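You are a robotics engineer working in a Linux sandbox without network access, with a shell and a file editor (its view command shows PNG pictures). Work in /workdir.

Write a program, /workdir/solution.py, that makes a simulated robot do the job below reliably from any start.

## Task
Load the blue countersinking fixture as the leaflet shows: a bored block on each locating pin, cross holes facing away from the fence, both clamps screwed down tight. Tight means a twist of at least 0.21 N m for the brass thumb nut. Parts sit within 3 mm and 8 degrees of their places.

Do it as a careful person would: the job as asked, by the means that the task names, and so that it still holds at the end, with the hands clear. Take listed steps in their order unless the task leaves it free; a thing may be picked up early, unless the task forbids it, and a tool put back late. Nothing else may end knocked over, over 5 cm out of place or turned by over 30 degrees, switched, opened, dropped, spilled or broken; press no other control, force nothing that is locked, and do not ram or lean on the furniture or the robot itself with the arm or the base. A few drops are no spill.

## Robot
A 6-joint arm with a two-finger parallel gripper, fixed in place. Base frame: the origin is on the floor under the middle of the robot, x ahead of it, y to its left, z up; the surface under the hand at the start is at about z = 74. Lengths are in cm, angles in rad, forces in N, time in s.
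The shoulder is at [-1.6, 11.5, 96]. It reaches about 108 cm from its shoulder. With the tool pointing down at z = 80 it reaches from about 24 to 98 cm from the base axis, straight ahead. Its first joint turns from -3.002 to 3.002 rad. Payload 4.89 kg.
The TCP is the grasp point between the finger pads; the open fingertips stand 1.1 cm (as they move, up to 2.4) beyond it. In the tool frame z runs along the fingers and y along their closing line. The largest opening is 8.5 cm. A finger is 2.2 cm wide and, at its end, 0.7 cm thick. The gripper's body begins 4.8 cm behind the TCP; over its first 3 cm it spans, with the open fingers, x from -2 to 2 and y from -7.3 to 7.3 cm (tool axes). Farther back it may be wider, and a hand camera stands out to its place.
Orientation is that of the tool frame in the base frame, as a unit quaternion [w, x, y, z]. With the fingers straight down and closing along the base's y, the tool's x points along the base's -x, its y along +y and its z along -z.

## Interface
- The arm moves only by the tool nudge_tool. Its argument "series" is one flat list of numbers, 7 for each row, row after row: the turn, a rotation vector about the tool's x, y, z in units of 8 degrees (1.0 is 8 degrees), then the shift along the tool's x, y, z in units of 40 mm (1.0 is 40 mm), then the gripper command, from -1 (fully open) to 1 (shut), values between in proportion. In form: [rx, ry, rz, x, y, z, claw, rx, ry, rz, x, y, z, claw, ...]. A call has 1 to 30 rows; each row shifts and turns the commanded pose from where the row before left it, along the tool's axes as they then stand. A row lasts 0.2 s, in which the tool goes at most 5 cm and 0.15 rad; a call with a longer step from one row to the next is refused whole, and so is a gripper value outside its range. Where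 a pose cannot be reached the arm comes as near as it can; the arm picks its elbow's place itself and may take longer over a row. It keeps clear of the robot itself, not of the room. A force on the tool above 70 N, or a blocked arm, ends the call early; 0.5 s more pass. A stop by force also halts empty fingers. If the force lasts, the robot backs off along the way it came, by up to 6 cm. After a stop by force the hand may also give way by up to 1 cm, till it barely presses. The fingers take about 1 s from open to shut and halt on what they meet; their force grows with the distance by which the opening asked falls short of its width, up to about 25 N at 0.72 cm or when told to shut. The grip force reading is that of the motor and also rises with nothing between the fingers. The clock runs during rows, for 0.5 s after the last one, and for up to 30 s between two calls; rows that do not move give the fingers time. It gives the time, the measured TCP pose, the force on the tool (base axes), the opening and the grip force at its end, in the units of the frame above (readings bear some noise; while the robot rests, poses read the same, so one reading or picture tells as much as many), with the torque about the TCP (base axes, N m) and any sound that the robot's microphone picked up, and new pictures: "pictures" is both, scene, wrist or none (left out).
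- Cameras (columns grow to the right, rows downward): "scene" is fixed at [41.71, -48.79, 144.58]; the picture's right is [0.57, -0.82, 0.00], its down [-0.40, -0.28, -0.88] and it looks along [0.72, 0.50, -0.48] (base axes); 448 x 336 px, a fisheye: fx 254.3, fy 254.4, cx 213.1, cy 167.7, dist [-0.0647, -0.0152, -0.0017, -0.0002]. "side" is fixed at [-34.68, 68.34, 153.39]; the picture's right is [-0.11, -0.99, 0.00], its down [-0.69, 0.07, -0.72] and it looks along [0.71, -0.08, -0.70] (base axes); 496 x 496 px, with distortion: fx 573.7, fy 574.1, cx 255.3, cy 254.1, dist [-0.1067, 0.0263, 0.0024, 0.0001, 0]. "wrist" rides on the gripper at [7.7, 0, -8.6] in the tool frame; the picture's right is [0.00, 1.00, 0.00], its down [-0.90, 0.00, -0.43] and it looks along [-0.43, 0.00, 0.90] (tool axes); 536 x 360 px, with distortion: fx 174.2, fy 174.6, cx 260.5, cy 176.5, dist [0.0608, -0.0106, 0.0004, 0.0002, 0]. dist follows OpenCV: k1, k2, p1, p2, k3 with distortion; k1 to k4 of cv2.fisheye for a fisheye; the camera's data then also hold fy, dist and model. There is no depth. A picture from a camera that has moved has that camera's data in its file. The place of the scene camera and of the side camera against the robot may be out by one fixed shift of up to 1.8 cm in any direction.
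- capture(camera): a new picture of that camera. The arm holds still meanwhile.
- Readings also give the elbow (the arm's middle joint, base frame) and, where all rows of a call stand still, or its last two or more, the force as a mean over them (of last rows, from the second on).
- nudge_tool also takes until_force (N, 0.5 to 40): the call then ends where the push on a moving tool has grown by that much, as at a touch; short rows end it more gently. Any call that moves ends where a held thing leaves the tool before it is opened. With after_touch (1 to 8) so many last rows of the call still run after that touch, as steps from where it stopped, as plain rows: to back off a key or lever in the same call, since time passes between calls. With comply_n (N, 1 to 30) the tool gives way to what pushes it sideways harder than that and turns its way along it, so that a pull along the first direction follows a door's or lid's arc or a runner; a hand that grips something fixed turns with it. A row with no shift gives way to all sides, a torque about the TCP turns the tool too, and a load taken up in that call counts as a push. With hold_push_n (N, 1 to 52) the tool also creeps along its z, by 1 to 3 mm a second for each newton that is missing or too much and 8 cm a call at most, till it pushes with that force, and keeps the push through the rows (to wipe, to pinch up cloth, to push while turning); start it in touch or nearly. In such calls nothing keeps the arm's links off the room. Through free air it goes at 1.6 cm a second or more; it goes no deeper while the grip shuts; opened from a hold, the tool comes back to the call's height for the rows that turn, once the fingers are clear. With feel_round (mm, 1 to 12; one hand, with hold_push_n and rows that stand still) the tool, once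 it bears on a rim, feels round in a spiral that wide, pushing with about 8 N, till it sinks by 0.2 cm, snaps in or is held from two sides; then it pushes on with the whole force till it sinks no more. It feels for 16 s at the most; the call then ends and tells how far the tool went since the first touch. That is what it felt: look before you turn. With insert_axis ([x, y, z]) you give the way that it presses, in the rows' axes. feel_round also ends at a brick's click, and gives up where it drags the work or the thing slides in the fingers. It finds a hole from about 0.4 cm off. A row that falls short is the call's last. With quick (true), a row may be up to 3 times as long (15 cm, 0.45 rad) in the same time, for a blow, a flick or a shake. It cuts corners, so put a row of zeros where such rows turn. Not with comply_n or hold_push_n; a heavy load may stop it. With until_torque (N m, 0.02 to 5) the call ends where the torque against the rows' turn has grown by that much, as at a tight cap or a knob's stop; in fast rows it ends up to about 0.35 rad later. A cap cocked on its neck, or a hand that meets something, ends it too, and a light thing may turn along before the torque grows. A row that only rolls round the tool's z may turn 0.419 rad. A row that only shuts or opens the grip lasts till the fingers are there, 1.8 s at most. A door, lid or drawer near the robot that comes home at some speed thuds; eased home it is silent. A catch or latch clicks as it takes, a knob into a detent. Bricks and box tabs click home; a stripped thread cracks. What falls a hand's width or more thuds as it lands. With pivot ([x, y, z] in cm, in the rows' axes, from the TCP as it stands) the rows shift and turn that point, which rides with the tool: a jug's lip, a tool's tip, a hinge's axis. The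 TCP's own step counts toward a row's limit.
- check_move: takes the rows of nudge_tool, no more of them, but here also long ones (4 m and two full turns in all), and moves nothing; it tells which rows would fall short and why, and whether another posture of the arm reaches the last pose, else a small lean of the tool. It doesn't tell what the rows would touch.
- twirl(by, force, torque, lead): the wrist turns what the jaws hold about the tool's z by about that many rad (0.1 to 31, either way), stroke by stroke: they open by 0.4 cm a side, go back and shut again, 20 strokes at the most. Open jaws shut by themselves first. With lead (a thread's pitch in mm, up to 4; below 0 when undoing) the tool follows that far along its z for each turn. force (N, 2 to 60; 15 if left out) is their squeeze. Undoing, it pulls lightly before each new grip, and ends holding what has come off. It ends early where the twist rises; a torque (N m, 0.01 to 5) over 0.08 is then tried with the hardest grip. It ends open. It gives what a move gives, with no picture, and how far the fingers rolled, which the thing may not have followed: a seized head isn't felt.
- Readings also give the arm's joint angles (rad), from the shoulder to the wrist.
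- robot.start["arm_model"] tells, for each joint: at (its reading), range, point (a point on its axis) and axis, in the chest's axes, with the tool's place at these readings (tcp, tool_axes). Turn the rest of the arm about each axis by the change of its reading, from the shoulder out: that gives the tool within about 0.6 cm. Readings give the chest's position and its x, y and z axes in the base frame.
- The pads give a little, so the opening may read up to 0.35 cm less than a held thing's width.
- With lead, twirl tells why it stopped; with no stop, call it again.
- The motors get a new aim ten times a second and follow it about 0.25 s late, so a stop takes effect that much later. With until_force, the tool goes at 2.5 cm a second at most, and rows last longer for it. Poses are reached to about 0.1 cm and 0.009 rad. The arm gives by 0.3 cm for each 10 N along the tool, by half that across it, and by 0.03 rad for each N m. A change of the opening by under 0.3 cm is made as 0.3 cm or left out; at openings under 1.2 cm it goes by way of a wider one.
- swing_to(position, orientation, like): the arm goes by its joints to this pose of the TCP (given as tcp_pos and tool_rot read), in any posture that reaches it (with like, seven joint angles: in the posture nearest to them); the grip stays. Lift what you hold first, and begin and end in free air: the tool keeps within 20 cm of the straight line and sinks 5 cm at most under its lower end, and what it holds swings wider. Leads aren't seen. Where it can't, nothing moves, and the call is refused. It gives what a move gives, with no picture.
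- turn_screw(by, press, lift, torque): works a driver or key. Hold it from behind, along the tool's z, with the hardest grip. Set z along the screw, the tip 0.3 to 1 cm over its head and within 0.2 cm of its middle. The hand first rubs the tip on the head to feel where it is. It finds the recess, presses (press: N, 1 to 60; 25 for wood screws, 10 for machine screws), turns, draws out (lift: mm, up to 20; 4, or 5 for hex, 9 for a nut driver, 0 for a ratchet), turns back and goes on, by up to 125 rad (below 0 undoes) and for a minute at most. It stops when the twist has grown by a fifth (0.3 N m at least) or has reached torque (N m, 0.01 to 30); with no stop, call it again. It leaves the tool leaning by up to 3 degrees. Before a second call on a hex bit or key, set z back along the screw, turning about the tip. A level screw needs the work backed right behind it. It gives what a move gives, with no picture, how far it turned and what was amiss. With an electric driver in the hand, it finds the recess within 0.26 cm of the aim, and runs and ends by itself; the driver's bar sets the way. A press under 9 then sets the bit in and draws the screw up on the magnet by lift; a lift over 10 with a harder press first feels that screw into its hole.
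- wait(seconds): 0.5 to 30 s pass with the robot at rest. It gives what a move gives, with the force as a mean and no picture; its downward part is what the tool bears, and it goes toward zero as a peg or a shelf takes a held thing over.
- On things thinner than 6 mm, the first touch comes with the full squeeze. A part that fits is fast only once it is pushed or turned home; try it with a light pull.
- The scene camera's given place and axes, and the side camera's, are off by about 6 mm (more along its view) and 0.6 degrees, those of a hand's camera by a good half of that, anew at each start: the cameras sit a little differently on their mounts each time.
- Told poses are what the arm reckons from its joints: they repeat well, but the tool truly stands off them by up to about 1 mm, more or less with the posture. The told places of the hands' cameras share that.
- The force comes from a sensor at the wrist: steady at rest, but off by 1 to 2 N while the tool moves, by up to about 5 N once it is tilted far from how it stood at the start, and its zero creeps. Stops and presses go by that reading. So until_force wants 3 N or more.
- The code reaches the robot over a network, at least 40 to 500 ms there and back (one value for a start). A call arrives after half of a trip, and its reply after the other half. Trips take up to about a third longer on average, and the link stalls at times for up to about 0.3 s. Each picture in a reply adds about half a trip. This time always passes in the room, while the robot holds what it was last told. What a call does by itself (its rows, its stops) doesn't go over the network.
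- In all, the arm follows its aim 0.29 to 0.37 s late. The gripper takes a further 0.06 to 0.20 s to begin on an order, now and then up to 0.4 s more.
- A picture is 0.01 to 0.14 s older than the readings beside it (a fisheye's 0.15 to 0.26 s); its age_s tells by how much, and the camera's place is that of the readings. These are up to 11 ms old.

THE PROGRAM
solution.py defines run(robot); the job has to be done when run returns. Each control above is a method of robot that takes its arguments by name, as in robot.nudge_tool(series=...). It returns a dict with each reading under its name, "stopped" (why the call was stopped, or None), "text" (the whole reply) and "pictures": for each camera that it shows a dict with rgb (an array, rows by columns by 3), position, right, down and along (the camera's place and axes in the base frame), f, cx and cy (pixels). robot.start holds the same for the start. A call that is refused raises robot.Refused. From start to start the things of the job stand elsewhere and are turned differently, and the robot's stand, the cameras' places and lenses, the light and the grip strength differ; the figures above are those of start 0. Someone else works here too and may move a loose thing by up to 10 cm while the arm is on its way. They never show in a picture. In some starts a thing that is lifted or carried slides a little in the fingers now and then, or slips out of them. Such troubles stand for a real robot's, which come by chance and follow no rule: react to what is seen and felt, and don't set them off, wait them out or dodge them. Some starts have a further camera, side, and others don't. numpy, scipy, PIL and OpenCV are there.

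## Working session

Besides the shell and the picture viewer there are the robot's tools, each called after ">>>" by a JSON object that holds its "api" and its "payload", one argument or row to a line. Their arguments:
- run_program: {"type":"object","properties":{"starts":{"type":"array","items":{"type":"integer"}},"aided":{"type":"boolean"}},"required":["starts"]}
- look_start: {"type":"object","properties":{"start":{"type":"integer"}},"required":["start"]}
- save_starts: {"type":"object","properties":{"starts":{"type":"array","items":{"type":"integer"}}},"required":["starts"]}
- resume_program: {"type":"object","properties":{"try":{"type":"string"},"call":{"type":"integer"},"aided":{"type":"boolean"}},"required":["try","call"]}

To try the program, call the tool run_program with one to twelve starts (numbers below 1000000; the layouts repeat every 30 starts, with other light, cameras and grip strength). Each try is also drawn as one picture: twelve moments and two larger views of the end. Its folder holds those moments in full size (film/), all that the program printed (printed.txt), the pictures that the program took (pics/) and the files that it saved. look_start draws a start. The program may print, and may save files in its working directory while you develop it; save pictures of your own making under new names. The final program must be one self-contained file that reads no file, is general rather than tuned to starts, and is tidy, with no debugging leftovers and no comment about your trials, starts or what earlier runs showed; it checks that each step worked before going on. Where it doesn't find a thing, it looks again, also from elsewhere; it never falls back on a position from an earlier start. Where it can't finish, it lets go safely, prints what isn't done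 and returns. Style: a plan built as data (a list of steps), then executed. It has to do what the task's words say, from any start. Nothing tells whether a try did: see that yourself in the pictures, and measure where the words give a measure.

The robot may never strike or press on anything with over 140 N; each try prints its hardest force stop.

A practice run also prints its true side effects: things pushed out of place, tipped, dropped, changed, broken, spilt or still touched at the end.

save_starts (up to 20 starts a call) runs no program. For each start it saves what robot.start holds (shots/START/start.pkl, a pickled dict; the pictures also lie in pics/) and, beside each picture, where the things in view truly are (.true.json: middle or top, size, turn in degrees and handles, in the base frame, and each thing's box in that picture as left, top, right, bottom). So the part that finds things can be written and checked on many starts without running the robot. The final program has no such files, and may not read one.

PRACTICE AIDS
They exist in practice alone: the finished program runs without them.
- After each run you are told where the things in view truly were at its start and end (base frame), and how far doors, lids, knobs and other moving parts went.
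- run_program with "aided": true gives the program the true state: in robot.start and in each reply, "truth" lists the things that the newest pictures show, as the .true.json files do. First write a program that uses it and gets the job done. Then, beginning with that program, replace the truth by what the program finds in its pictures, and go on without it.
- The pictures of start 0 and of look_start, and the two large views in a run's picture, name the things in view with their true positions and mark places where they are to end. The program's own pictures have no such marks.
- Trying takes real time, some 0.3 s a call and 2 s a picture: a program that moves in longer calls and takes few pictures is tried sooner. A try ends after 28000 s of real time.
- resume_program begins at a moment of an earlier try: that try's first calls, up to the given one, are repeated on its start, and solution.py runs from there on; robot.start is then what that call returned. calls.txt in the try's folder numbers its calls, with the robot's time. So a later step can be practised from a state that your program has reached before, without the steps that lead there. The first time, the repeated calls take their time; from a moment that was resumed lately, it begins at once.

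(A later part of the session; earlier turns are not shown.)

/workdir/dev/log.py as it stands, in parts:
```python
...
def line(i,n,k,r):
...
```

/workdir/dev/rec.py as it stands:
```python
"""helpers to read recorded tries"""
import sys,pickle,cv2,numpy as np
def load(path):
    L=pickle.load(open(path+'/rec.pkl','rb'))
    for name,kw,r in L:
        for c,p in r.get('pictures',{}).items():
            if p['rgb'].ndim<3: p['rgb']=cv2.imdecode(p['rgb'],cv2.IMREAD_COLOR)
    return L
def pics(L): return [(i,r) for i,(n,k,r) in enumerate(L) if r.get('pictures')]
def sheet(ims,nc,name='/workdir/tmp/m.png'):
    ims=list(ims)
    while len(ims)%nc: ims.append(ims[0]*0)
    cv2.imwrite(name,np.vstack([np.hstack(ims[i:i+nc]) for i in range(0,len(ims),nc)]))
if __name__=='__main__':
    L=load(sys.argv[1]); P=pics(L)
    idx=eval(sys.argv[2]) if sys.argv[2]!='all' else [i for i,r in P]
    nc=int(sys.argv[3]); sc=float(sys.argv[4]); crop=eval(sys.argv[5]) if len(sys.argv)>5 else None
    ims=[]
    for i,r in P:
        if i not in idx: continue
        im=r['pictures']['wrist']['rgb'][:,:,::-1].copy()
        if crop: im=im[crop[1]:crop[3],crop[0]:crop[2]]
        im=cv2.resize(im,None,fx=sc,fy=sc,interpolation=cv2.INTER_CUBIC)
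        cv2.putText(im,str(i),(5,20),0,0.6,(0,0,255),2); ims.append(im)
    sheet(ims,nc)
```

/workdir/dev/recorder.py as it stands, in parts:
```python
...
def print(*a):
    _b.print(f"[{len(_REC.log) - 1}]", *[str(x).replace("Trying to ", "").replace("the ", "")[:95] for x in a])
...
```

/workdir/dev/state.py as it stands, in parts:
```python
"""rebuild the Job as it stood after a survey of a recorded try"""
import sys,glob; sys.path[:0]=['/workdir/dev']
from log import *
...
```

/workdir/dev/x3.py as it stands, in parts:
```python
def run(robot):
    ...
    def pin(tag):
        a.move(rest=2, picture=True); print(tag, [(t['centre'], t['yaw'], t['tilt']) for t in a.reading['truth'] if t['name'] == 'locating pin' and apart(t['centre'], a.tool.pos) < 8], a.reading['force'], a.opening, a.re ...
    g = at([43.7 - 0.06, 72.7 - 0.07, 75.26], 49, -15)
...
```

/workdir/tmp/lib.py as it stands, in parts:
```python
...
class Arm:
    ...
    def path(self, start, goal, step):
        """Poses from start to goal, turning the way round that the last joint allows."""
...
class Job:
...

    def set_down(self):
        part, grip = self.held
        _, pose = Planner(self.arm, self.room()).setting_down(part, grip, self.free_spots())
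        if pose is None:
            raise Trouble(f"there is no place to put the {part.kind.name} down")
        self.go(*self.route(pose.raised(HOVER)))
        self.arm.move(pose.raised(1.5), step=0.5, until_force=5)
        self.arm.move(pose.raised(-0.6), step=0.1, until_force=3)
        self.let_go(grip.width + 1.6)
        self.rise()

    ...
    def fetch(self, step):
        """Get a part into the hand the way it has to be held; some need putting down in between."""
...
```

>>> {"api": "run_program", "payload": {
  "starts": [2,3,5,8,11,12,14,16,18,19,20,26],
  "aided": true
}}

```text
start 2: the program ran to its end; ended at 353 s after 107 calls; force stops 0; side effects: none; picture: runs/015_start2/film.png
truly, at the start (base frame, cm): locating pin middle [42.8, 77.1, 76.0], turned -116.0 degrees; bored steel block middle [11.6, 66.8, 75.8], turned -11.0 degrees; locating pin middle [31.8, 94.8, 76.0], turned 115.0 degrees; bored steel block middle [2.5, 90.7, 75.8], turned -95.0 degrees; locating pin middle [11.2, 84.0, 76.0], turned -66.0 degrees; bored steel block middle [22.9, 97.7, 75.8], turned -27.0 degrees; locating pin middle [40.7, 58.5, 76.0], turned 111.0 degrees; bored steel block middle [23.4, 58.4, 75.8], turned -132.0 degrees; bridge clamp middle [2.5, 80.4, 75.0], turned 14.0 degrees; thick washer middle [38.0, 66.0, 74.2], turned -170.0 degrees; bridge clamp middle [32.3, 69.2, 75.0], turned -69.0 degrees; thick washer middle [34.8, 52.5, 74.2], turned -43.0 degrees; brass thumb nut middle [15.9, 61.9, 74.8], turned -111.0 degrees; brass thumb nut middle [46.0, 69.8, 74.8], turned -96.0 degrees
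truly, at the end (base frame, cm): locating pin middle [42.8, 77.1, 76.0], turned -116.0 degrees; bored steel block middle [11.6, 66.8, 75.8], turned -11.0 degrees; locating pin middle [31.8, 94.8, 76.0], turned 115.0 degrees; bored steel block middle [2.5, 90.7, 75.8], turned -95.0 degrees; locating pin middle [10.8, 85.0, 76.0], turned 101.0 degrees; bored steel block middle [22.9, 97.7, 75.8], turned -27.0 degrees; locating pin middle [47.5, 59.7, 75.2], turned 95.0 degrees; bored steel block middle [23.4, 58.4, 75.8], turned -132.0 degrees; bridge clamp middle [2.5, 80.4, 75.0], turned 14.0 degrees; thick washer middle [38.0, 66.0, 74.2], turned -170.0 degrees; bridge clamp middle [32.3, 69.2, 75.0], turned -69.0 degrees; thick washer middle [34.8, 52.5, 74.2], turned -43.0 degrees; brass thumb nut middle [15.9, 61.9, 74.8], turned -111.0 degrees; brass thumb nut middle [46.0, 69.8, 74.8], turned -96.0 degrees; locating pin stand middle [20.3, 72.6, 75.0], turned -45.0 degrees; fixture leaflet middle [52.1, 95.4, 87.3], turned -45.0 degrees
[23] fit locating pin at -10.6 cm: arm was stopped: out of reach, approached as far as arm can
[25] fit locating pin at -10.6 cm: arm was stopped: out of reach, approached as far as arm can
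[27] fit locating pin at -10.6 cm: arm was stopped: out of reach, approached as far as arm can
[52] fit locating pin at -10.6 cm: arm was stopped: out of reach, approached as far as arm can
[77] fit locating pin at -10.6 cm: arm was stopped: out of reach, approached as far as arm can
[79] fit locating pin at -10.6 cm: arm was stopped: out of reach, approached as far as arm can
[81] fit locating pin at -10.6 cm: arm was stopped: out of reach, approached as far as arm can
[105] fit locating pin at -10.6 cm: locating pin was not gripped
[105] Stopped: could not fit locating pin at -10.6 cm. Not done: fit locating pin at -10.6 cm; fit lo
cpu 45

start 3: the program ran to its end; ended at 943 s after 312 calls; force stops 0; side effects: none; picture: runs/015_start3/film.png
truly, at the start (base frame, cm): locating pin middle [31.9, 58.6, 76.0], turned 92.0 degrees; bored steel block middle [28.8, 97.9, 75.8], turned 66.0 degrees; locating pin middle [8.6, 82.2, 76.0], turned 28.0 degrees; bored steel block middle [18.7, 83.1, 75.8], turned 44.0 degrees; locating pin middle [34.7, 90.6, 75.2], turned -143.0 degrees; bored steel block middle [13.4, 90.8, 75.8], turned 21.0 degrees; locating pin middle [54.4, 52.9, 76.0], turned 98.0 degrees; bored steel block middle [13.2, 75.4, 75.8], turned 35.0 degrees; bridge clamp middle [24.1, 73.8, 75.0], turned -158.0 degrees; thick washer middle [49.9, 78.8, 74.2], turned 129.0 degrees; bridge clamp middle [35.6, 51.8, 75.0], turned -124.0 degrees; thick washer middle [48.6, 49.7, 74.2], turned 38.0 degrees; brass thumb nut middle [53.9, 59.6, 74.8], turned 151.0 degrees; brass thumb nut middle [56.0, 69.4, 74.8], turned 64.0 degrees; locating pin stand middle [34.4, 65.5, 75.0], turned -45.0 degrees
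truly, at the end (base frame, cm): locating pin middle [40.6, 77.1, 76.7], turned 135.0 degrees; bored steel block middle [50.8, 66.9, 78.8], turned -45.0 degrees; locating pin middle [35.8, 81.9, 76.7], turned -63.0 degrees; bored steel block middle [35.8, 81.9, 78.8], turned -45.0 degrees; locating pin middle [50.8, 66.9, 76.7], turned -101.0 degrees; bored steel block middle [40.6, 77.1, 78.8], turned -45.0 degrees; locating pin middle [46.0, 71.7, 76.7], turned 36.0 degrees; bored steel block middle [45.9, 71.7, 78.8], turned -45.0 degrees; bridge clamp middle [48.3, 69.3, 80.8], turned 135.0 degrees; thick washer middle [48.3, 69.3, 82.0], turned 173.0 degrees; bridge clamp middle [38.1, 79.5, 80.8], turned -45.0 degrees; thick washer middle [38.1, 79.4, 82.0], turned 67.0 degrees; brass thumb nut middle [38.2, 79.5, 83.1], turned -153.0 degrees; brass thumb nut middle [48.4, 69.3, 83.1], turned 153.0 degrees; locating pin stand middle [34.4, 65.5, 75.0], turned -45.0 degrees; fixture leaflet middle [65.6, 88.0, 87.3], turned -42.0 degrees
[49] fit locating pin at +10.6 cm: locating pin was not gripped
[59] fit locating pin at +10.6 cm: arm was stopped: out of reach, approached as far as arm can
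[69] fit locating pin at +10.6 cm: arm was stopped: out of reach, approached as far as arm can
cpu 59

start 5: the program ran to its end; ended at 885 s after 289 calls; force stops 0; side effects: none; picture: runs/015_start5/film.png
truly, at the start (base frame, cm): locating pin middle [68.6, 48.6, 76.0], turned 39.0 degrees; bored steel block middle [72.3, 54.7, 75.8], turned 169.0 degrees; locating pin middle [85.0, 13.0, 76.0], turned -94.0 degrees; bored steel block middle [83.0, 57.4, 75.8], turned -167.0 degrees; locating pin middle [61.9, 47.6, 76.0], turned -35.0 degrees; bored steel block middle [59.8, 57.6, 75.8], turned 140.0 degrees; locating pin middle [58.2, 40.4, 76.0], turned -95.0 degrees; bored steel block middle [59.3, 30.8, 75.8], turned 12.0 degrees; bridge clamp middle [65.1, 4.7, 75.0], turned -86.0 degrees; thick washer middle [83.6, 20.8, 74.2], turned -31.0 degrees; bridge clamp middle [66.6, 11.9, 75.0], turned -9.0 degrees; thick washer middle [71.7, 31.6, 74.2], turned 139.0 degrees; brass thumb nut middle [98.3, 10.7, 74.8], turned -95.0 degrees; brass thumb nut middle [86.2, 6.7, 74.8], turned -68.0 degrees; locating pin stand middle [65.7, 32.0, 75.0], turned -90.0 degrees
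truly, at the end (base frame, cm): locating pin middle [78.2, 28.2, 76.7], turned -53.0 degrees; bored steel block middle [78.2, 28.1, 78.8], turned -90.0 degrees; locating pin middle [78.2, 21.4, 76.7], turned -68.0 degrees; bored steel block middle [78.2, 21.4, 78.8], turned -90.0 degrees; locating pin middle [78.2, 42.6, 76.7], turned -125.0 degrees; bored steel block middle [78.2, 35.8, 78.8], turned -91.0 degrees; locating pin middle [78.2, 35.8, 76.7], turned -63.0 degrees; bored steel block middle [78.3, 42.6, 78.8], turned -90.0 degrees; bridge clamp middle [78.2, 39.2, 80.8], turned -90.0 degrees; thick washer middle [78.2, 24.8, 82.0], turned -92.0 degrees; bridge clamp middle [78.2, 24.8, 80.8], turned -90.0 degrees; thick washer middle [78.2, 39.2, 82.0], turned -165.0 degrees; brass thumb nut middle [78.2, 24.8, 83.1], turned 10.0 degrees; brass thumb nut middle [78.2, 39.2, 83.1], turned 42.0 degrees; locating pin stand middle [65.7, 32.0, 75.0], turned -90.0 degrees; fixture leaflet middle [101.4, 36.7, 87.3], turned -90.0 degrees
[31] fit locating pin at -3.8 cm: locating pin is no longer where it was
cpu 37

start 8: the program ran to its end; ended at 943 s after 297 calls; force stops 0; side effects: none; picture: runs/015_start8/film.png
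truly, at the start (base frame, cm): locating pin middle [31.4, 43.3, 76.0], turned -44.0 degrees; bored steel block middle [24.8, 75.7, 75.8], turned -38.0 degrees; locating pin middle [12.4, 86.9, 76.0], turned -29.0 degrees; bored steel block middle [43.5, 76.3, 75.8], turned -156.0 degrees; locating pin middle [38.9, 73.7, 75.2], turned 149.0 degrees; bored steel block middle [15.1, 69.4, 75.8], turned 116.0 degrees; locating pin middle [43.6, 45.3, 76.0], turned -105.0 degrees; bored steel block middle [20.3, 87.5, 75.8], turned -117.0 degrees; bridge clamp middle [19.9, 56.1, 75.0], turned -151.0 degrees; thick washer middle [40.5, 41.3, 74.2], turned 85.0 degrees; bridge clamp middle [53.3, 43.4, 75.0], turned 170.0 degrees; thick washer middle [57.4, 52.1, 74.2], turned 179.0 degrees; brass thumb nut middle [33.5, 61.7, 74.8], turned -74.0 degrees; brass thumb nut middle [52.1, 63.4, 74.8], turned -133.0 degrees
truly, at the end (base frame, cm): locating pin middle [32.2, 71.3, 76.7], turned -105.0 degrees; bored steel block middle [42.4, 61.1, 78.8], turned -44.0 degrees; locating pin middle [42.4, 61.1, 76.7], turned -119.0 degrees; bored steel block middle [32.3, 71.3, 78.8], turned -45.0 degrees; locating pin middle [47.2, 56.3, 76.7], turned 169.0 degrees; bored steel block middle [37.1, 66.5, 78.8], turned -45.0 degrees; locating pin middle [37.1, 66.5, 76.7], turned -33.0 degrees; bored steel block middle [47.2, 56.4, 78.8], turned -45.0 degrees; bridge clamp middle [34.6, 68.8, 80.8], turned -45.0 degrees; thick washer middle [44.8, 58.7, 82.0], turned 41.0 degrees; bridge clamp middle [44.8, 58.8, 80.8], turned 136.0 degrees; thick washer middle [34.6, 68.8, 82.0], turned -105.0 degrees; brass thumb nut middle [44.8, 58.7, 83.1], turned 52.0 degrees;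 brass thumb nut middle [34.6, 68.9, 83.1], turned -11.0 degrees; locating pin stand middle [30.9, 54.9, 75.0], turned -45.0 degrees; fixture leaflet middle [57.7, 81.7, 87.3], turned -45.0 degrees
cpu 47

start 11: the program ran to its end; ended at 959 s after 309 calls; force stops 0; side effects: none; picture: runs/015_start11/film.png
truly, at the start (base frame, cm): locating pin middle [75.0, 14.1, 76.0], turned -163.0 degrees; bored steel block middle [61.5, 42.4, 75.8], turned 78.0 degrees; locating pin middle [61.2, 5.3, 76.0], turned -157.0 degrees; bored steel block middle [58.9, 31.0, 75.8], turned 169.0 degrees; locating pin middle [50.3, 28.0, 76.0], turned -164.0 degrees; bored steel block middle [62.8, 21.7, 75.8], turned 133.0 degrees; locating pin middle [96.6, 0.5, 76.0], turned -84.0 degrees; bored steel block middle [73.9, 33.0, 75.8], turned -51.0 degrees; bridge clamp middle [76.1, -9.9, 75.0], turned 97.0 degrees; bridge clamp middle [82.3, -0.2, 75.0], turned -137.0 degrees; thick washer middle [70.3, -1.6, 74.2], turned 24.0 degrees; brass thumb nut middle [88.5, 19.5, 74.8], turned -33.0 degrees; brass thumb nut middle [84.0, -6.6, 74.8], turned 99.0 degrees
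truly, at the end (base frame, cm): locating pin middle [71.1, 25.3, 76.7], turned 180.0 degrees; bored steel block middle [86.1, 10.3, 78.8], turned -44.0 degrees; locating pin middle [81.3, 15.1, 76.7], turned -160.0 degrees; bored steel block middle [71.1, 25.3, 78.8], turned -45.0 degrees; locating pin middle [75.9, 20.5, 76.7], turned -89.0 degrees; bored steel block middle [75.9, 20.6, 78.8], turned -45.0 degrees; locating pin middle [86.1, 10.3, 76.7], turned 25.0 degrees; bored steel block middle [81.3, 15.1, 78.8], turned -45.0 degrees; bridge clamp middle [73.5, 22.9, 80.8], turned 135.0 degrees; thick washer middle [83.7, 12.7, 82.0], turned 79.0 degrees; bridge clamp middle [83.7, 12.7, 80.8], turned -45.0 degrees; thick washer middle [73.5, 22.9, 82.0], turned 115.0 degrees; brass thumb nut middle [83.7, 12.7, 83.1], turned 47.0 degrees; brass thumb nut middle [73.5, 22.9, 83.1], turned -125.0 degrees; locating pin stand middle [69.8, 9.0, 75.0], turned -45.0 degrees; fixture leaflet middle [97.1, 35.4, 87.3], turned -43.0 degrees
[53] fit locating pin at +10.6 cm: locating pin was not gripped
cpu 49

start 12: the program ran to its end; ended at 845 s after 287 calls; force stops 0; side effects: none; picture: runs/015_start12/film.png
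truly, at the start (base frame, cm): locating pin middle [15.3, 97.2, 76.0], turned 57.0 degrees; bored steel block middle [8.8, 73.7, 75.8], turned 73.0 degrees; locating pin middle [24.7, 39.3, 76.0], turned -44.0 degrees; bored steel block middle [0.2, 72.4, 75.8], turned -68.0 degrees; locating pin middle [33.2, 37.6, 76.0], turned 32.0 degrees; bored steel block middle [1.9, 83.0, 75.8], turned -25.0 degrees; locating pin middle [37.1, 66.8, 76.0], turned -160.0 degrees; bored steel block middle [20.7, 86.7, 75.8], turned -10.0 degrees; bridge clamp middle [27.1, 79.1, 75.0], turned -170.0 degrees; thick washer middle [26.2, 45.1, 74.2], turned 54.0 degrees; bridge clamp middle [33.1, 47.0, 75.0], turned -19.0 degrees; thick washer middle [46.0, 60.2, 74.2], turned -2.0 degrees; brass thumb nut middle [40.3, 48.9, 74.8], turned 154.0 degrees; brass thumb nut middle [29.4, 58.5, 74.8], turned 111.0 degrees; steel axle middle [60.6, 16.1, 78.4], turned -45.0 degrees; flanged bush middle [65.5, 23.1, 76.3], turned -45.0 degrees
truly, at the end (base frame, cm): locating pin middle [28.3, 68.2, 76.7], turned -37.0 degrees; bored steel block middle [33.1, 63.4, 78.8], turned -45.0 degrees; locating pin middle [18.1, 78.3, 76.7], turned -74.0 degrees; bored steel block middle [28.3, 68.2, 78.8], turned -44.0 degrees; locating pin middle [22.9, 73.5, 76.7], turned 105.0 degrees; bored steel block middle [22.9, 73.5, 78.8], turned -44.0 degrees; locating pin middle [33.1, 63.4, 76.7], turned -29.0 degrees; bored steel block middle [18.1, 78.3, 78.8], turned -45.0 degrees; bridge clamp middle [30.8, 65.8, 80.8], turned -45.0 degrees; thick washer middle [30.7, 65.8, 82.0], turned 75.0 degrees; bridge clamp middle [20.5, 76.0, 80.8], turned -45.0 degrees; thick washer middle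 [20.6, 76.0, 82.0], turned -47.0 degrees; brass thumb nut middle [20.5, 75.9, 83.1], turned -75.0 degrees; brass thumb nut middle [30.7, 65.8, 83.1], turned -123.0 degrees; locating pin stand middle [16.8, 62.0, 75.0], turned -45.0 degrees; fixture leaflet middle [43.5, 88.8, 87.3], turned -45.0 degrees
[62] fit bored block at -10.6 cm: arm was stopped: stopped in row 10: held thing left tool; commande
[161] start thumb nut at -7.2 cm: arm was stopped: stopped in row 6: held thing left tool; commanded 
cpu 37

start 14: the program ran to its end; ended at 791 s after 279 calls; force stops 0; side effects: none; picture: runs/015_start14/film.png
truly, at the start (base frame, cm): locating pin middle [38.2, 49.7, 76.0], turned 154.0 degrees; bored steel block middle [30.7, 83.3, 75.8], turned -77.0 degrees; locating pin middle [34.9, 58.0, 76.0], turned 82.0 degrees; bored steel block middle [10.7, 94.1, 75.8], turned -13.0 degrees; locating pin middle [32.2, 47.3, 76.0], turned -65.0 degrees; bored steel block middle [9.4, 74.2, 75.8], turned 69.0 degrees; locating pin middle [24.9, 68.0, 76.0], turned -95.0 degrees; bored steel block middle [3.5, 69.9, 75.8], turned 111.0 degrees; bridge clamp middle [40.6, 72.3, 75.0], turned -155.0 degrees; thick washer middle [18.8, 54.7, 74.2], turned 107.0 degrees; bridge clamp middle [50.3, 64.8, 75.0], turned 163.0 degrees; thick washer middle [34.9, 37.3, 74.2], turned 9.0 degrees; brass thumb nut middle [46.8, 54.2, 74.8], turned -70.0 degrees; brass thumb nut middle [37.9, 80.6, 74.8], turned -131.0 degrees; steel axle middle [67.7, 16.1, 78.4], turned -45.0 degrees; steel axle middle [70.5, 13.2, 78.4], turned -45.0 degrees
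truly, at the end (base frame, cm): locating pin middle [35.4, 68.1, 76.7], turned 92.0 degrees; bored steel block middle [40.2, 63.3, 78.8], turned -45.0 degrees; locating pin middle [40.2, 63.3, 76.7], turned 142.0 degrees; bored steel block middle [35.4, 68.1, 78.8], turned -45.0 degrees; locating pin middle [25.2, 78.4, 76.7], turned -127.0 degrees; bored steel block middle [30.0, 73.5, 78.8], turned -45.0 degrees; locating pin middle [30.0, 73.5, 76.7], turned -56.0 degrees; bored steel block middle [25.2, 78.4, 78.8], turned -45.0 degrees; bridge clamp middle [37.9, 65.7, 80.8], turned -45.0 degrees; thick washer middle [27.6, 75.9, 82.0], turned 149.0 degrees; bridge clamp middle [27.5, 76.0, 80.8], turned 135.0 degrees; thick washer middle [37.8, 65.7, 82.0], turned -38.0 degrees; brass thumb nut middle [37.8, 65.8, 83.1], turned 56.0 degrees; brass thumb nut middle [27.6, 75.9, 83.1], turned -23.0 degrees; locating pin stand middle [23.8, 62.0, 75.0], turned -45.0 degrees; fixture leaflet middle [50.6, 88.8, 87.3], turned -45.0 degrees
cpu 40

start 16: the program ran to its end; ended at 1000 s after 318 calls; force stops 0; side effects: none; picture: runs/015_start16/film.png
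truly, at the start (base frame, cm): locating pin middle [32.4, 63.4, 76.0], turned 62.0 degrees; bored steel block middle [39.9, 77.8, 75.8], turned 29.0 degrees; locating pin middle [44.1, 48.2, 76.0], turned -57.0 degrees; bored steel block middle [18.4, 55.2, 75.8], turned -37.0 degrees; locating pin middle [54.3, 60.5, 76.0], turned -149.0 degrees; bored steel block middle [20.3, 73.8, 75.8], turned 174.0 degrees; locating pin middle [37.3, 45.0, 76.0], turned -119.0 degrees; bored steel block middle [25.9, 89.7, 75.8], turned 53.0 degrees; bridge clamp middle [70.9, 56.0, 75.0], turned 135.0 degrees; thick washer middle [60.3, 49.7, 74.2], turned -13.0 degrees; bridge clamp middle [48.7, 64.4, 75.0], turned -71.0 degrees; thick washer middle [32.2, 38.2, 74.2], turned 75.0 degrees; brass thumb nut middle [52.7, 52.0, 74.9], turned 105.0 degrees; brass thumb nut middle [48.1, 73.0, 74.8], turned -61.0 degrees; locating pin stand middle [30.9, 54.9, 75.0], turned -45.0 degrees
truly, at the end (base frame, cm): locating pin middle [42.4, 61.1, 76.7], turned -14.0 degrees; bored steel block middle [32.2, 71.3, 78.8], turned -44.0 degrees; locating pin middle [47.2, 56.3, 76.7], turned 3.0 degrees; bored steel block middle [47.2, 56.3, 78.8], turned -45.0 degrees; locating pin middle [32.2, 71.3, 76.7], turned 153.0 degrees; bored steel block middle [42.4, 61.1, 78.8], turned -45.0 degrees; locating pin middle [37.0, 66.5, 76.7], turned -59.0 degrees; bored steel block middle [37.0, 66.5, 78.8], turned -45.0 degrees; bridge clamp middle [34.6, 69.0, 80.8], turned 136.0 degrees; thick washer middle [34.6, 68.9, 82.0], turned 60.0 degrees; bridge clamp middle [44.8, 58.8, 80.8], turned -45.0 degrees; thick washer middle [44.8, 58.7, 82.0], turned 121.0 degrees; brass thumb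 nut middle [44.8, 58.7, 83.1], turned -73.0 degrees; brass thumb nut middle [34.6, 68.9, 83.1], turned 63.0 degrees; locating pin stand middle [30.9, 54.9, 75.0], turned -45.0 degrees; fixture leaflet middle [56.7, 83.8, 87.3], turned -45.0 degrees
[61] fit bored block at -10.6 cm: arm was stopped: stopped in row 10: held thing left tool; commande
[161] fit clamp at +7.2 cm: arm was stopped: stopped in row 4: held thing left tool; commanded pose i
cpu 58

start 18: the program ran to its end; ended at 864 s after 284 calls; force stops 0; side effects: none; picture: runs/015_start18/film.png
truly, at the start (base frame, cm): locating pin middle [44.6, 57.4, 76.0], turned 70.0 degrees; bored steel block middle [25.3, 92.1, 75.8], turned 116.0 degrees; locating pin middle [45.2, 48.6, 76.0], turned -168.0 degrees; bored steel block middle [20.8, 70.2, 75.8], turned -38.0 degrees; locating pin middle [43.7, 80.0, 76.0], turned -142.0 degrees; bored steel block middle [33.5, 50.5, 75.8], turned 138.0 degrees; locating pin middle [63.1, 53.6, 76.0], turned 157.0 degrees; bored steel block middle [26.4, 78.0, 75.8], turned 137.0 degrees; bridge clamp middle [49.3, 70.8, 75.0], turned -134.0 degrees; thick washer middle [42.3, 38.0, 74.2], turned -15.0 degrees; bridge clamp middle [52.5, 53.3, 75.0], turned -129.0 degrees; thick washer middle [50.8, 39.2, 74.2], turned 89.0 degrees; brass thumb nut middle [68.1, 51.2, 74.8], turned -49.0 degrees; brass thumb nut middle [64.7, 60.0, 74.8], turned -39.0 degrees; steel axle middle [78.3, 12.5, 78.4], turned -45.0 degrees; steel axle middle [81.1, 9.7, 78.4], turned -45.0 degrees
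truly, at the end (base frame, cm): locating pin middle [35.8, 74.8, 76.7], turned 14.0 degrees; bored steel block middle [50.8, 59.8, 78.8], turned -45.0 degrees; locating pin middle [50.8, 59.8, 76.7], turned -111.0 degrees; bored steel block middle [40.6, 70.0, 78.8], turned -45.0 degrees; locating pin middle [46.0, 64.6, 76.7], turned 143.0 degrees; bored steel block middle [35.8, 74.8, 78.8], turned -45.0 degrees; locating pin middle [40.6, 70.0, 76.7], turned -126.0 degrees; bored steel block middle [46.0, 64.6, 78.8], turned -45.0 degrees; bridge clamp middle [38.2, 72.4, 80.8], turned -45.0 degrees; thick washer middle [48.4, 62.3, 82.0], turned -1.0 degrees; bridge clamp middle [48.4, 62.3, 80.8], turned 135.0 degrees; thick washer middle [38.2, 72.4, 82.0], turned 116.0 degrees; brass thumb nut middle [38.2, 72.4, 83.1], turned 85.0 degrees; brass thumb nut middle [48.4, 62.2, 83.1], turned 79.0 degrees; locating pin stand middle [34.4, 58.5, 75.0], turned -45.0 degrees; fixture leaflet middle [61.2, 85.3, 87.3], turned -45.0 degrees
[140] fit washer at -7.2 cm: arm was stopped: stopped in row 12: held thing left tool; commanded pose
cpu 34

start 19: the program ran to its end; ended at 3510 s after 1047 calls; force stops 0; side effects: none; picture: runs/015_start19/film.png
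truly, at the start (base frame, cm): locating pin middle [14.3, 54.0, 76.0], turned -5.0 degrees; bored steel block middle [7.5, 71.7, 75.8], turned -43.0 degrees; locating pin middle [22.5, 68.8, 75.2], turned -52.0 degrees; bored steel block middle [32.5, 75.3, 75.8], turned -162.0 degrees; locating pin middle [45.1, 44.9, 76.0], turned -75.0 degrees; bored steel block middle [21.7, 80.1, 75.8], turned -104.0 degrees; locating pin middle [47.9, 61.4, 76.0], turned -171.0 degrees; bored steel block middle [35.7, 39.9, 75.8], turned 52.0 degrees; bridge clamp middle [68.6, 56.1, 75.0], turned -178.0 degrees; thick washer middle [47.8, 34.0, 74.2], turned -51.0 degrees; bridge clamp middle [56.5, 51.1, 75.0], turned -26.0 degrees; thick washer middle [25.0, 45.0, 74.2], turned -19.0 degrees; brass thumb nut middle [41.4, 33.2, 74.8], turned -162.0 degrees; brass thumb nut middle [53.6, 37.9, 74.8], turned -49.0 degrees
truly, at the end (base frame, cm): locating pin middle [33.5, 62.9, 76.7], turned 26.0 degrees; bored steel block middle [7.5, 71.7, 75.8], turned -43.0 degrees; locating pin middle [32.1, 48.8, 75.3], turned -50.0 degrees; bored steel block middle [32.5, 75.3, 75.8], turned -162.0 degrees; locating pin middle [38.9, 57.6, 76.7], turned -133.0 degrees; bored steel block middle [21.7, 80.1, 75.8], turned -104.0 degrees; locating pin middle [28.7, 67.8, 76.7], turned 130.0 degrees; bored steel block middle [35.7, 39.9, 75.8], turned 52.0 degrees; bridge clamp middle [68.6, 56.1, 75.0], turned -178.0 degrees; thick washer middle [47.8, 34.0, 74.2], turned -51.0 degrees; bridge clamp middle [56.5, 51.1, 75.0], turned -26.0 degrees; thick washer middle [25.0, 45.0, 74.2], turned -19.0 degrees; brass thumb nut middle [41.4, 33.2, 74.8], turned -162.0 degrees; brass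 thumb nut middle [53.6, 37.9, 74.8], turned -49.0 degrees; locating pin stand middle [20.3, 59.8, 75.0], turned -58.0 degrees; black air plug middle [7.8, 87.9, 74.7], turned 135.0 degrees
[158] fit locating pin at +10.6 cm: locating pin cannot be turned right way
[279] fit locating pin at +10.6 cm: locating pin cannot be turned right way
[400] fit locating pin at +10.6 cm: locating pin cannot be turned right way
[529] fit locating pin at +10.6 cm: locating pin cannot be turned right way
[658] fit locating pin at +10.6 cm: locating pin cannot be turned right way
[787] fit locating pin at +10.6 cm: locating pin cannot be turned right way
[916] fit locating pin at +10.6 cm: locating pin cannot be turned right way
[1045] fit locating pin at +10.6 cm: locating pin cannot be turned right way
[1045] Stopped: could not fit locating pin at +10.6 cm. Not done: fit locating pin at +10.6 cm; fit bo
cpu 520

start 20: the program ran to its end; ended at 875 s after 285 calls; force stops 0; side effects: none; picture: runs/015_start20/film.png
truly, at the start (base frame, cm): locating pin middle [65.2, 29.4, 76.0], turned -128.0 degrees; bored steel block middle [65.2, 48.1, 75.8], turned -125.0 degrees; locating pin middle [51.0, 25.8, 76.0], turned 111.0 degrees; bored steel block middle [61.4, 15.8, 75.8], turned -21.0 degrees; locating pin middle [60.9, 6.9, 76.0], turned 38.0 degrees; bored steel block middle [53.2, 62.8, 75.8], turned -60.0 degrees; locating pin middle [84.9, 35.0, 76.0], turned 86.0 degrees; bored steel block middle [82.9, 52.4, 75.8], turned -153.0 degrees; bridge clamp middle [84.7, 20.9, 75.0], turned -101.0 degrees; thick washer middle [75.9, 16.6, 74.2], turned -132.0 degrees; bridge clamp middle [85.9, 8.2, 75.0], turned 10.0 degrees; thick washer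 middle [52.7, 17.4, 74.2], turned 125.0 degrees; brass thumb nut middle [82.3, 27.6, 74.8], turned 24.0 degrees; brass thumb nut middle [50.9, 4.3, 74.8], turned 35.0 degrees; locating pin stand middle [60.7, 32.0, 75.0], turned -90.0 degrees; steel axle middle [59.2, -31.5, 78.4], turned -90.0 degrees
truly, at the end (base frame, cm): locating pin middle [73.2, 28.2, 76.7], turned 171.0 degrees; bored steel block middle [73.3, 28.2, 78.8], turned -90.0 degrees; locating pin middle [73.2, 35.8, 76.7], turned 155.0 degrees; bored steel block middle [73.2, 35.8, 78.8], turned -90.0 degrees; locating pin middle [73.2, 21.4, 76.7], turned 109.0 degrees; bored steel block middle [73.2, 42.6, 78.8], turned -90.0 degrees; locating pin middle [73.2, 42.6, 76.7], turned 11.0 degrees; bored steel block middle [73.2, 21.4, 78.8], turned -90.0 degrees; bridge clamp middle [73.2, 24.7, 80.8], turned -90.0 degrees; thick washer middle [73.2, 24.8, 82.0], turned -151.0 degrees; bridge clamp middle [73.2, 39.2, 80.8], turned 91.0 degrees; thick washer middle [73.2, 39.2, 82.0], turned 158.0 degrees; brass thumb nut middle [73.2, 39.2, 83.1], turned 131.0 degrees; brass thumb nut middle [73.2, 24.8, 83.1], turned 172.0 degrees; locating pin stand middle [60.7, 32.0, 75.0], turned -90.0 degrees; fixture leaflet middle [98.5, 34.4, 87.3], turned -90.0 degrees
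[81] fit bored block at +3.8 cm: bored block was not gripped
cpu 35

start 26: the program ran to its end; ended at 2791 s after 867 calls; force stops 0; side effects: none; picture: runs/015_start26/film.png
truly, at the start (base frame, cm): locating pin middle [43.3, 89.3, 76.0], turned -30.0 degrees; bored steel block middle [18.1, 92.5, 75.8], turned -110.0 degrees; locating pin middle [31.2, 74.4, 75.2], turned 129.0 degrees; bored steel block middle [28.2, 87.7, 75.8], turned -141.0 degrees; locating pin middle [38.0, 90.6, 76.0], turned -12.0 degrees; bored steel block middle [23.2, 67.5, 75.8], turned -126.0 degrees; locating pin middle [16.6, 72.6, 76.0], turned 105.0 degrees; bored steel block middle [32.0, 56.1, 75.8], turned -130.0 degrees; bridge clamp middle [51.9, 78.9, 75.0], turned -90.0 degrees; thick washer middle [36.8, 50.5, 74.2], turned 142.0 degrees; bridge clamp middle [53.4, 46.7, 75.0], turned -31.0 degrees; thick washer middle [51.5, 59.8, 74.2], turned -92.0 degrees; brass thumb nut middle [68.8, 62.3, 74.8], turned 75.0 degrees; brass thumb nut middle [56.8, 65.8, 74.8], turned -63.0 degrees; locating pin stand middle [34.4, 65.5, 75.0], turned -45.0 degrees
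truly, at the end (base frame, cm): locating pin middle [46.0, 71.7, 76.7], turned -76.0 degrees; bored steel block middle [18.1, 92.5, 75.8], turned -110.0 degrees; locating pin middle [24.8, 77.9, 75.3], turned 22.0 degrees; bored steel block middle [28.2, 87.7, 75.8], turned -141.0 degrees; locating pin middle [40.6, 77.1, 76.7], turned 70.0 degrees; bored steel block middle [23.2, 67.5, 75.8], turned -126.0 degrees; locating pin middle [35.8, 81.9, 76.7], turned 16.0 degrees; bored steel block middle [32.0, 56.1, 75.8], turned -130.0 degrees; bridge clamp middle [51.9, 78.9, 75.0], turned -90.0 degrees; thick washer middle [36.8, 50.5, 74.2], turned 142.0 degrees; bridge clamp middle [53.4, 46.7, 75.0], turned -31.0 degrees; thick washer middle [51.5, 59.8, 74.2], turned -92.0 degrees; brass thumb nut middle [68.8, 62.3, 74.8], turned 75.0 degrees; brass thumb nut middle [56.8, 65.8, 74.8], turned -63.0 degrees; black air plug middle [14.9, 102.0, 74.7], turned 135.0 degrees; black air line middle [4.7, 95.1, 74.3]
[50] fit locating pin at +10.6 cm: arm was stopped: stopped in row 5: held thing left tool; commande
[133] fit locating pin at +10.6 cm: arm was stopped: stopped in row 5: held thing left tool; commande
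[254] fit locating pin at +10.6 cm: locating pin cannot be turned right way
[373] fit locating pin at +10.6 cm: arm was stopped: stopped in row 5: held thing left tool; commande
[502] fit locating pin at +10.6 cm: locating pin cannot be turned right way
[607] fit locating pin at +10.6 cm: arm was stopped: stopped in row 5: held thing left tool; commande
[736] fit locating pin at +10.6 cm: locating pin cannot be turned right way
[865] fit locating pin at +10.6 cm: locating pin cannot be turned right way
[865] Stopped: could not fit locating pin at +10.6 cm. Not done: fit locating pin at +10.6 cm; fit bo
cpu 483
```

```bash
cd /workdir; python3 dev/log.py 015_start2 20 25 | cut -c1-260; python3 - <<'EOF'
import sys; sys.path[:0]=['/workdir/dev']
from state import *
L=pickle.load(open('runs/015_start2/rec.pkl','rb'))
for i in (22,23,24,25): print(i,np.array(L[i][2]['joint angles']),len(L[i][1]['series'])//7)
L=pickle.load(open('runs/015_start3/rec.pkl','rb'))
for i in (48,49,58,59): print(line(i,*L[i])[:240],np.array(L[i][2]['joint angles']))
for s in (19,26):
    L=pickle.load(open(f'runs/015_start{s}/rec.pkl','rb')); n=0
    for i,(nm,k,r) in enumerate(L[:110]):
        S=r.get('_stack',[])
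        if i>42 and (S[-1:]==['pick'] or S[-2:]==['set_down','let_go'] or S[-2:]==['rise','go'] or 'left the tool' in (r['stopped'] or '')): print(line(i,nm,k,r).replace('fit.fetch.','')[:130])
EOF
```

```text
-- fit the locating pin at -10.6 cm
20 72s fit.fetch.pick (-14.42 -10.76 10.21) y77 l-19 w2.84 F(1 0 -1) Tz0.00 P  ng pin(-14.4 -10.9 1.9) y-21 t0
21 76s fit.fetch.pick (-14.43 -10.66 5.20) y78 l-19 w2.84 F(1 0 -0) Tz-0.02  ng pin(-14.4 -10.9 1.9) y-21 t0
22 77s fit.fetch.pick (-14.44 -10.66 5.23) y78 l-19 w1.24 F(1 0 -0) Tz-0.01 P  ng pin(-14.4 -10.9 1.9) y-21 t1
23 79s fit.lower_onto (-14.06 -9.94 12.43) y90 l-19 w1.24 F(1 0 -2) Tz-0.02 P  row 5 (row 5: joint 3 at its end (1 is at the shoulder); short by 0.4  ng pin(-14.0 -10.2 9.1) y-8 t0
24 81s withdraw (-13.89 -10.06 14.03) y90 l-18 w1.24 F(1 0 -1) Tz-0.01  row 2 (row 2: joint 3 at its end (1 is at the shoulder); short by 1.7  ng pin(-13.9 -10.3 10.7) y-9 t0
25 82s withdraw.set_down (-13.43 -11.09 14.00) y105 l-18 w1.24 F(2 0 -1) Tz-0.05  row 5 (row 5: joint 3 at its end (1 is at the shoulder); short by 0.3  ng pin(-13.4 -11.2 10.7) y6 t1
22 [1.29 1.21 0.   0.52 1.48 1.36 0.68] 1
23 [1.29 1.33 0.   0.09 1.13 1.41 0.48] 26
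24 [1.29 1.34 0.   0.02 1.08 1.41 0.48] 3
25 [1.32 1.31 0.   0.08 1.08 1.49 0.26] 16
48 160s fit.fetch.pick (-16.63 5.17 3.79) y160 l12 w3.92 F(-1 -0 -1) Tz-0.05  ng pin(-17.5 5.5 1.2) y-98 t114 [ 1.07  1.31  0.    0.43  1.87  1.4  -0.92]
49 162s fit.fetch.pick (-16.57 5.31 4.53) y160 l13 w0.00 F(-0 -2 10) Tz-0.04 P  ng pin(-17.9 5.9 1.2) y-106 t98 [ 1.07  1.31  0.    0.43  1.88  1.4  -0.92]
58 189s survey (-23.96 -7.94 19.48) y90 l0 w8.51 F(-1 -0 0) Tz-0.02 P   block(-23.5 -11.2 1.8) y89 t0 [1.25 1.04 0.   0.52 1.57 1.57 0.46]
59 199s fit.fetch.pick (-21.32 -3.71 19.41) y53 l-5 w4.00 F(-1 -0 -0) Tz-0.01 P  row 8 (row 8: joint 3 at its end (1 is at the shoulder); short by 1.2  [1.18 1.25 0.   0.1  1.31 1.49 1.03]
45 136s fit.rise (3.48 -0.14 12.42) y30 l25 w1.92 F(0 -0 -0) Tz-0.01  ng pin(3.8 0.1 2.7) y-88 t0
49 148s pick (-15.79 -4.55 3.88) y80 l-19 w0.96 F(-0 1 -0) Tz0.04 P  ng pin(-15.6 -3.6 1.2) y-5 t114
53 158s set_down.let_go (5.27 -13.49 2.64) y90 l32 w2.60 F(1 -0 -0) Tz0.07  ng pin(5.2 -9.7 1.2) y5 t115
54 159s set_down.rise (5.24 -13.45 7.66) y90 l32 w2.60 F(0 -0 -1) Tz0.00  ng pin(5.2 -9.7 1.2) y5 t115
63 194s pick (5.23 -9.34 3.18) y90 l-13 w2.37 F(0 0 0) Tz0.00 P  ng pin(5.2 -9.8 1.2) y5 t114
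67 205s set_down.let_go (5.25 -12.06 2.89) y90 l38 w4.04 F(0 -0 -1) Tz0.05  ng pin(5.2 -10.7 1.3) y-5 t63
68 206s set_down.rise (5.27 -12.01 7.94) y90 l38 w4.04 F(0 -0 -1) Tz0.04  ng pin(5.2 -10.7 1.3) y-5 t63
77 242s pick (5.25 -10.79 3.29) y91 l0 w2.37 F(-0 -0 0) Tz0.01 P  ng pin(5.2 -10.8 1.3) y-5 t63
81 252s set_down.let_go (5.25 -10.77 3.30) y90 l0 w4.04 F(-0 -0 -0) Tz0.00  ng pin(5.2 -10.8 1.3) y-5 t63
82 253s set_down.rise (5.26 -10.79 8.25) y90 l0 w4.04 F(0 -0 -0) Tz-0.03  ng pin(5.2 -10.8 1.3) y-5 t63
91 288s pick (5.22 -10.79 3.27) y91 l0 w2.37 F(0 0 -0) Tz0.01 P  ng pin(5.2 -10.8 1.3) y-5 t63
95 298s set_down.let_go (5.20 -10.78 3.26) y90 l0 w4.04 F(0 -0 -1) Tz0.01  ng pin(5.2 -10.8 1.3) y-6 t63
96 299s set_down.rise (5.23 -10.82 8.25) y90 l0 w4.04 F(-0 0 -1) Tz-0.02  ng pin(5.2 -10.8 1.3) y-6 t63
105 334s pick (5.17 -10.76 3.24) y90 l0 w2.37 F(0 -0 -0) Tz0.02 P  ng pin(5.2 -10.8 1.3) y-6 t63
109 344s set_down.let_go (5.17 -10.79 3.23) y90 l0 w4.04 F(0 -0 -0) Tz0.02  ng pin(5.2 -10.8 1.3) y-5 t63
45 138s fit.rise (3.53 -0.05 12.44) y30 l25 w1.97 F(0 0 -1) Tz-0.05  ng pin(3.9 0.0 2.6) y-31 t0
49 150s pick (-8.12 -7.51 3.82) y70 l19 w0.96 F(0 0 -0) Tz-0.01 P  ng pin(-8.5 -8.5 1.1) y175 t114
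50 151s set_down (-9.85 -7.76 9.65) y74 l14 w0.00 F(0 0 -0) Tz-0.01 row 5: the held thing left the tool ng pin(-6.3 -7.4 1.1) y180
62 190s pick (-6.37 -7.00 3.21) y92 l-14 w2.40 F(-1 0 1) Tz0.03 P  ng pin(-6.3 -7.4 1.1) y180 t90
66 201s set_down.let_go (-15.50 -11.27 3.23) y90 l12 w4.01 F(0 0 0) Tz-0.01  ng pin(-15.6 -10.7 1.2) y-162 t63
67 202s set_down.rise (-15.49 -11.25 8.22) y90 l13 w4.01 F(0 0 -1) Tz-0.03  ng pin(-15.6 -10.7 1.2) y-162 t63
76 236s pick (-15.76 -10.75 3.30) y92 l0 w2.35 F(0 0 0) Tz0.01 P  ng pin(-15.8 -10.7 1.2) y-162 t63
80 246s set_down.let_go (-15.60 -10.69 3.28) y90 l0 w3.96 F(-0 0 0) Tz0.02  ng pin(-15.4 -10.6 1.2) y-163 t63
81 247s set_down.rise (-15.58 -10.71 8.30) y90 l0 w3.96 F(0 0 0) Tz-0.02  ng pin(-15.4 -10.6 1.2) y-163 t63
90 282s pick (-15.53 -10.69 3.29) y90 l-0 w2.35 F(-0 0 0) Tz0.01 P  ng pin(-15.5 -10.7 1.2) y-163 t63
94 291s set_down.let_go (-15.55 -10.67 3.28) y90 l-0 w3.96 F(0 0 0) Tz0.01  ng pin(-15.5 -10.6 1.2) y-163 t63
95 293s set_down.rise (-15.57 -10.67 8.30) y90 l0 w3.96 F(-0 0 -1) Tz0.00  ng pin(-15.5 -10.6 1.2) y-163 t63
104 326s pick (-15.56 -10.70 3.33) y89 l0 w2.35 F(-0 0 0) Tz0.01 P  ng pin(-15.5 -10.6 1.2) y-163 t63
108 336s set_down.let_go (-15.50 -10.72 3.33) y90 l0 w3.96 F(0 0 0) Tz0.01  ng pin(-15.5 -10.7 1.2) y-163 t63
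109 337s set_down.rise (-15.52 -10.68 8.34) y90 l0 w3.96 F(0 0 -0) Tz-0.01  ng pin(-15.5 -10.7 1.2) y-163 t63
```

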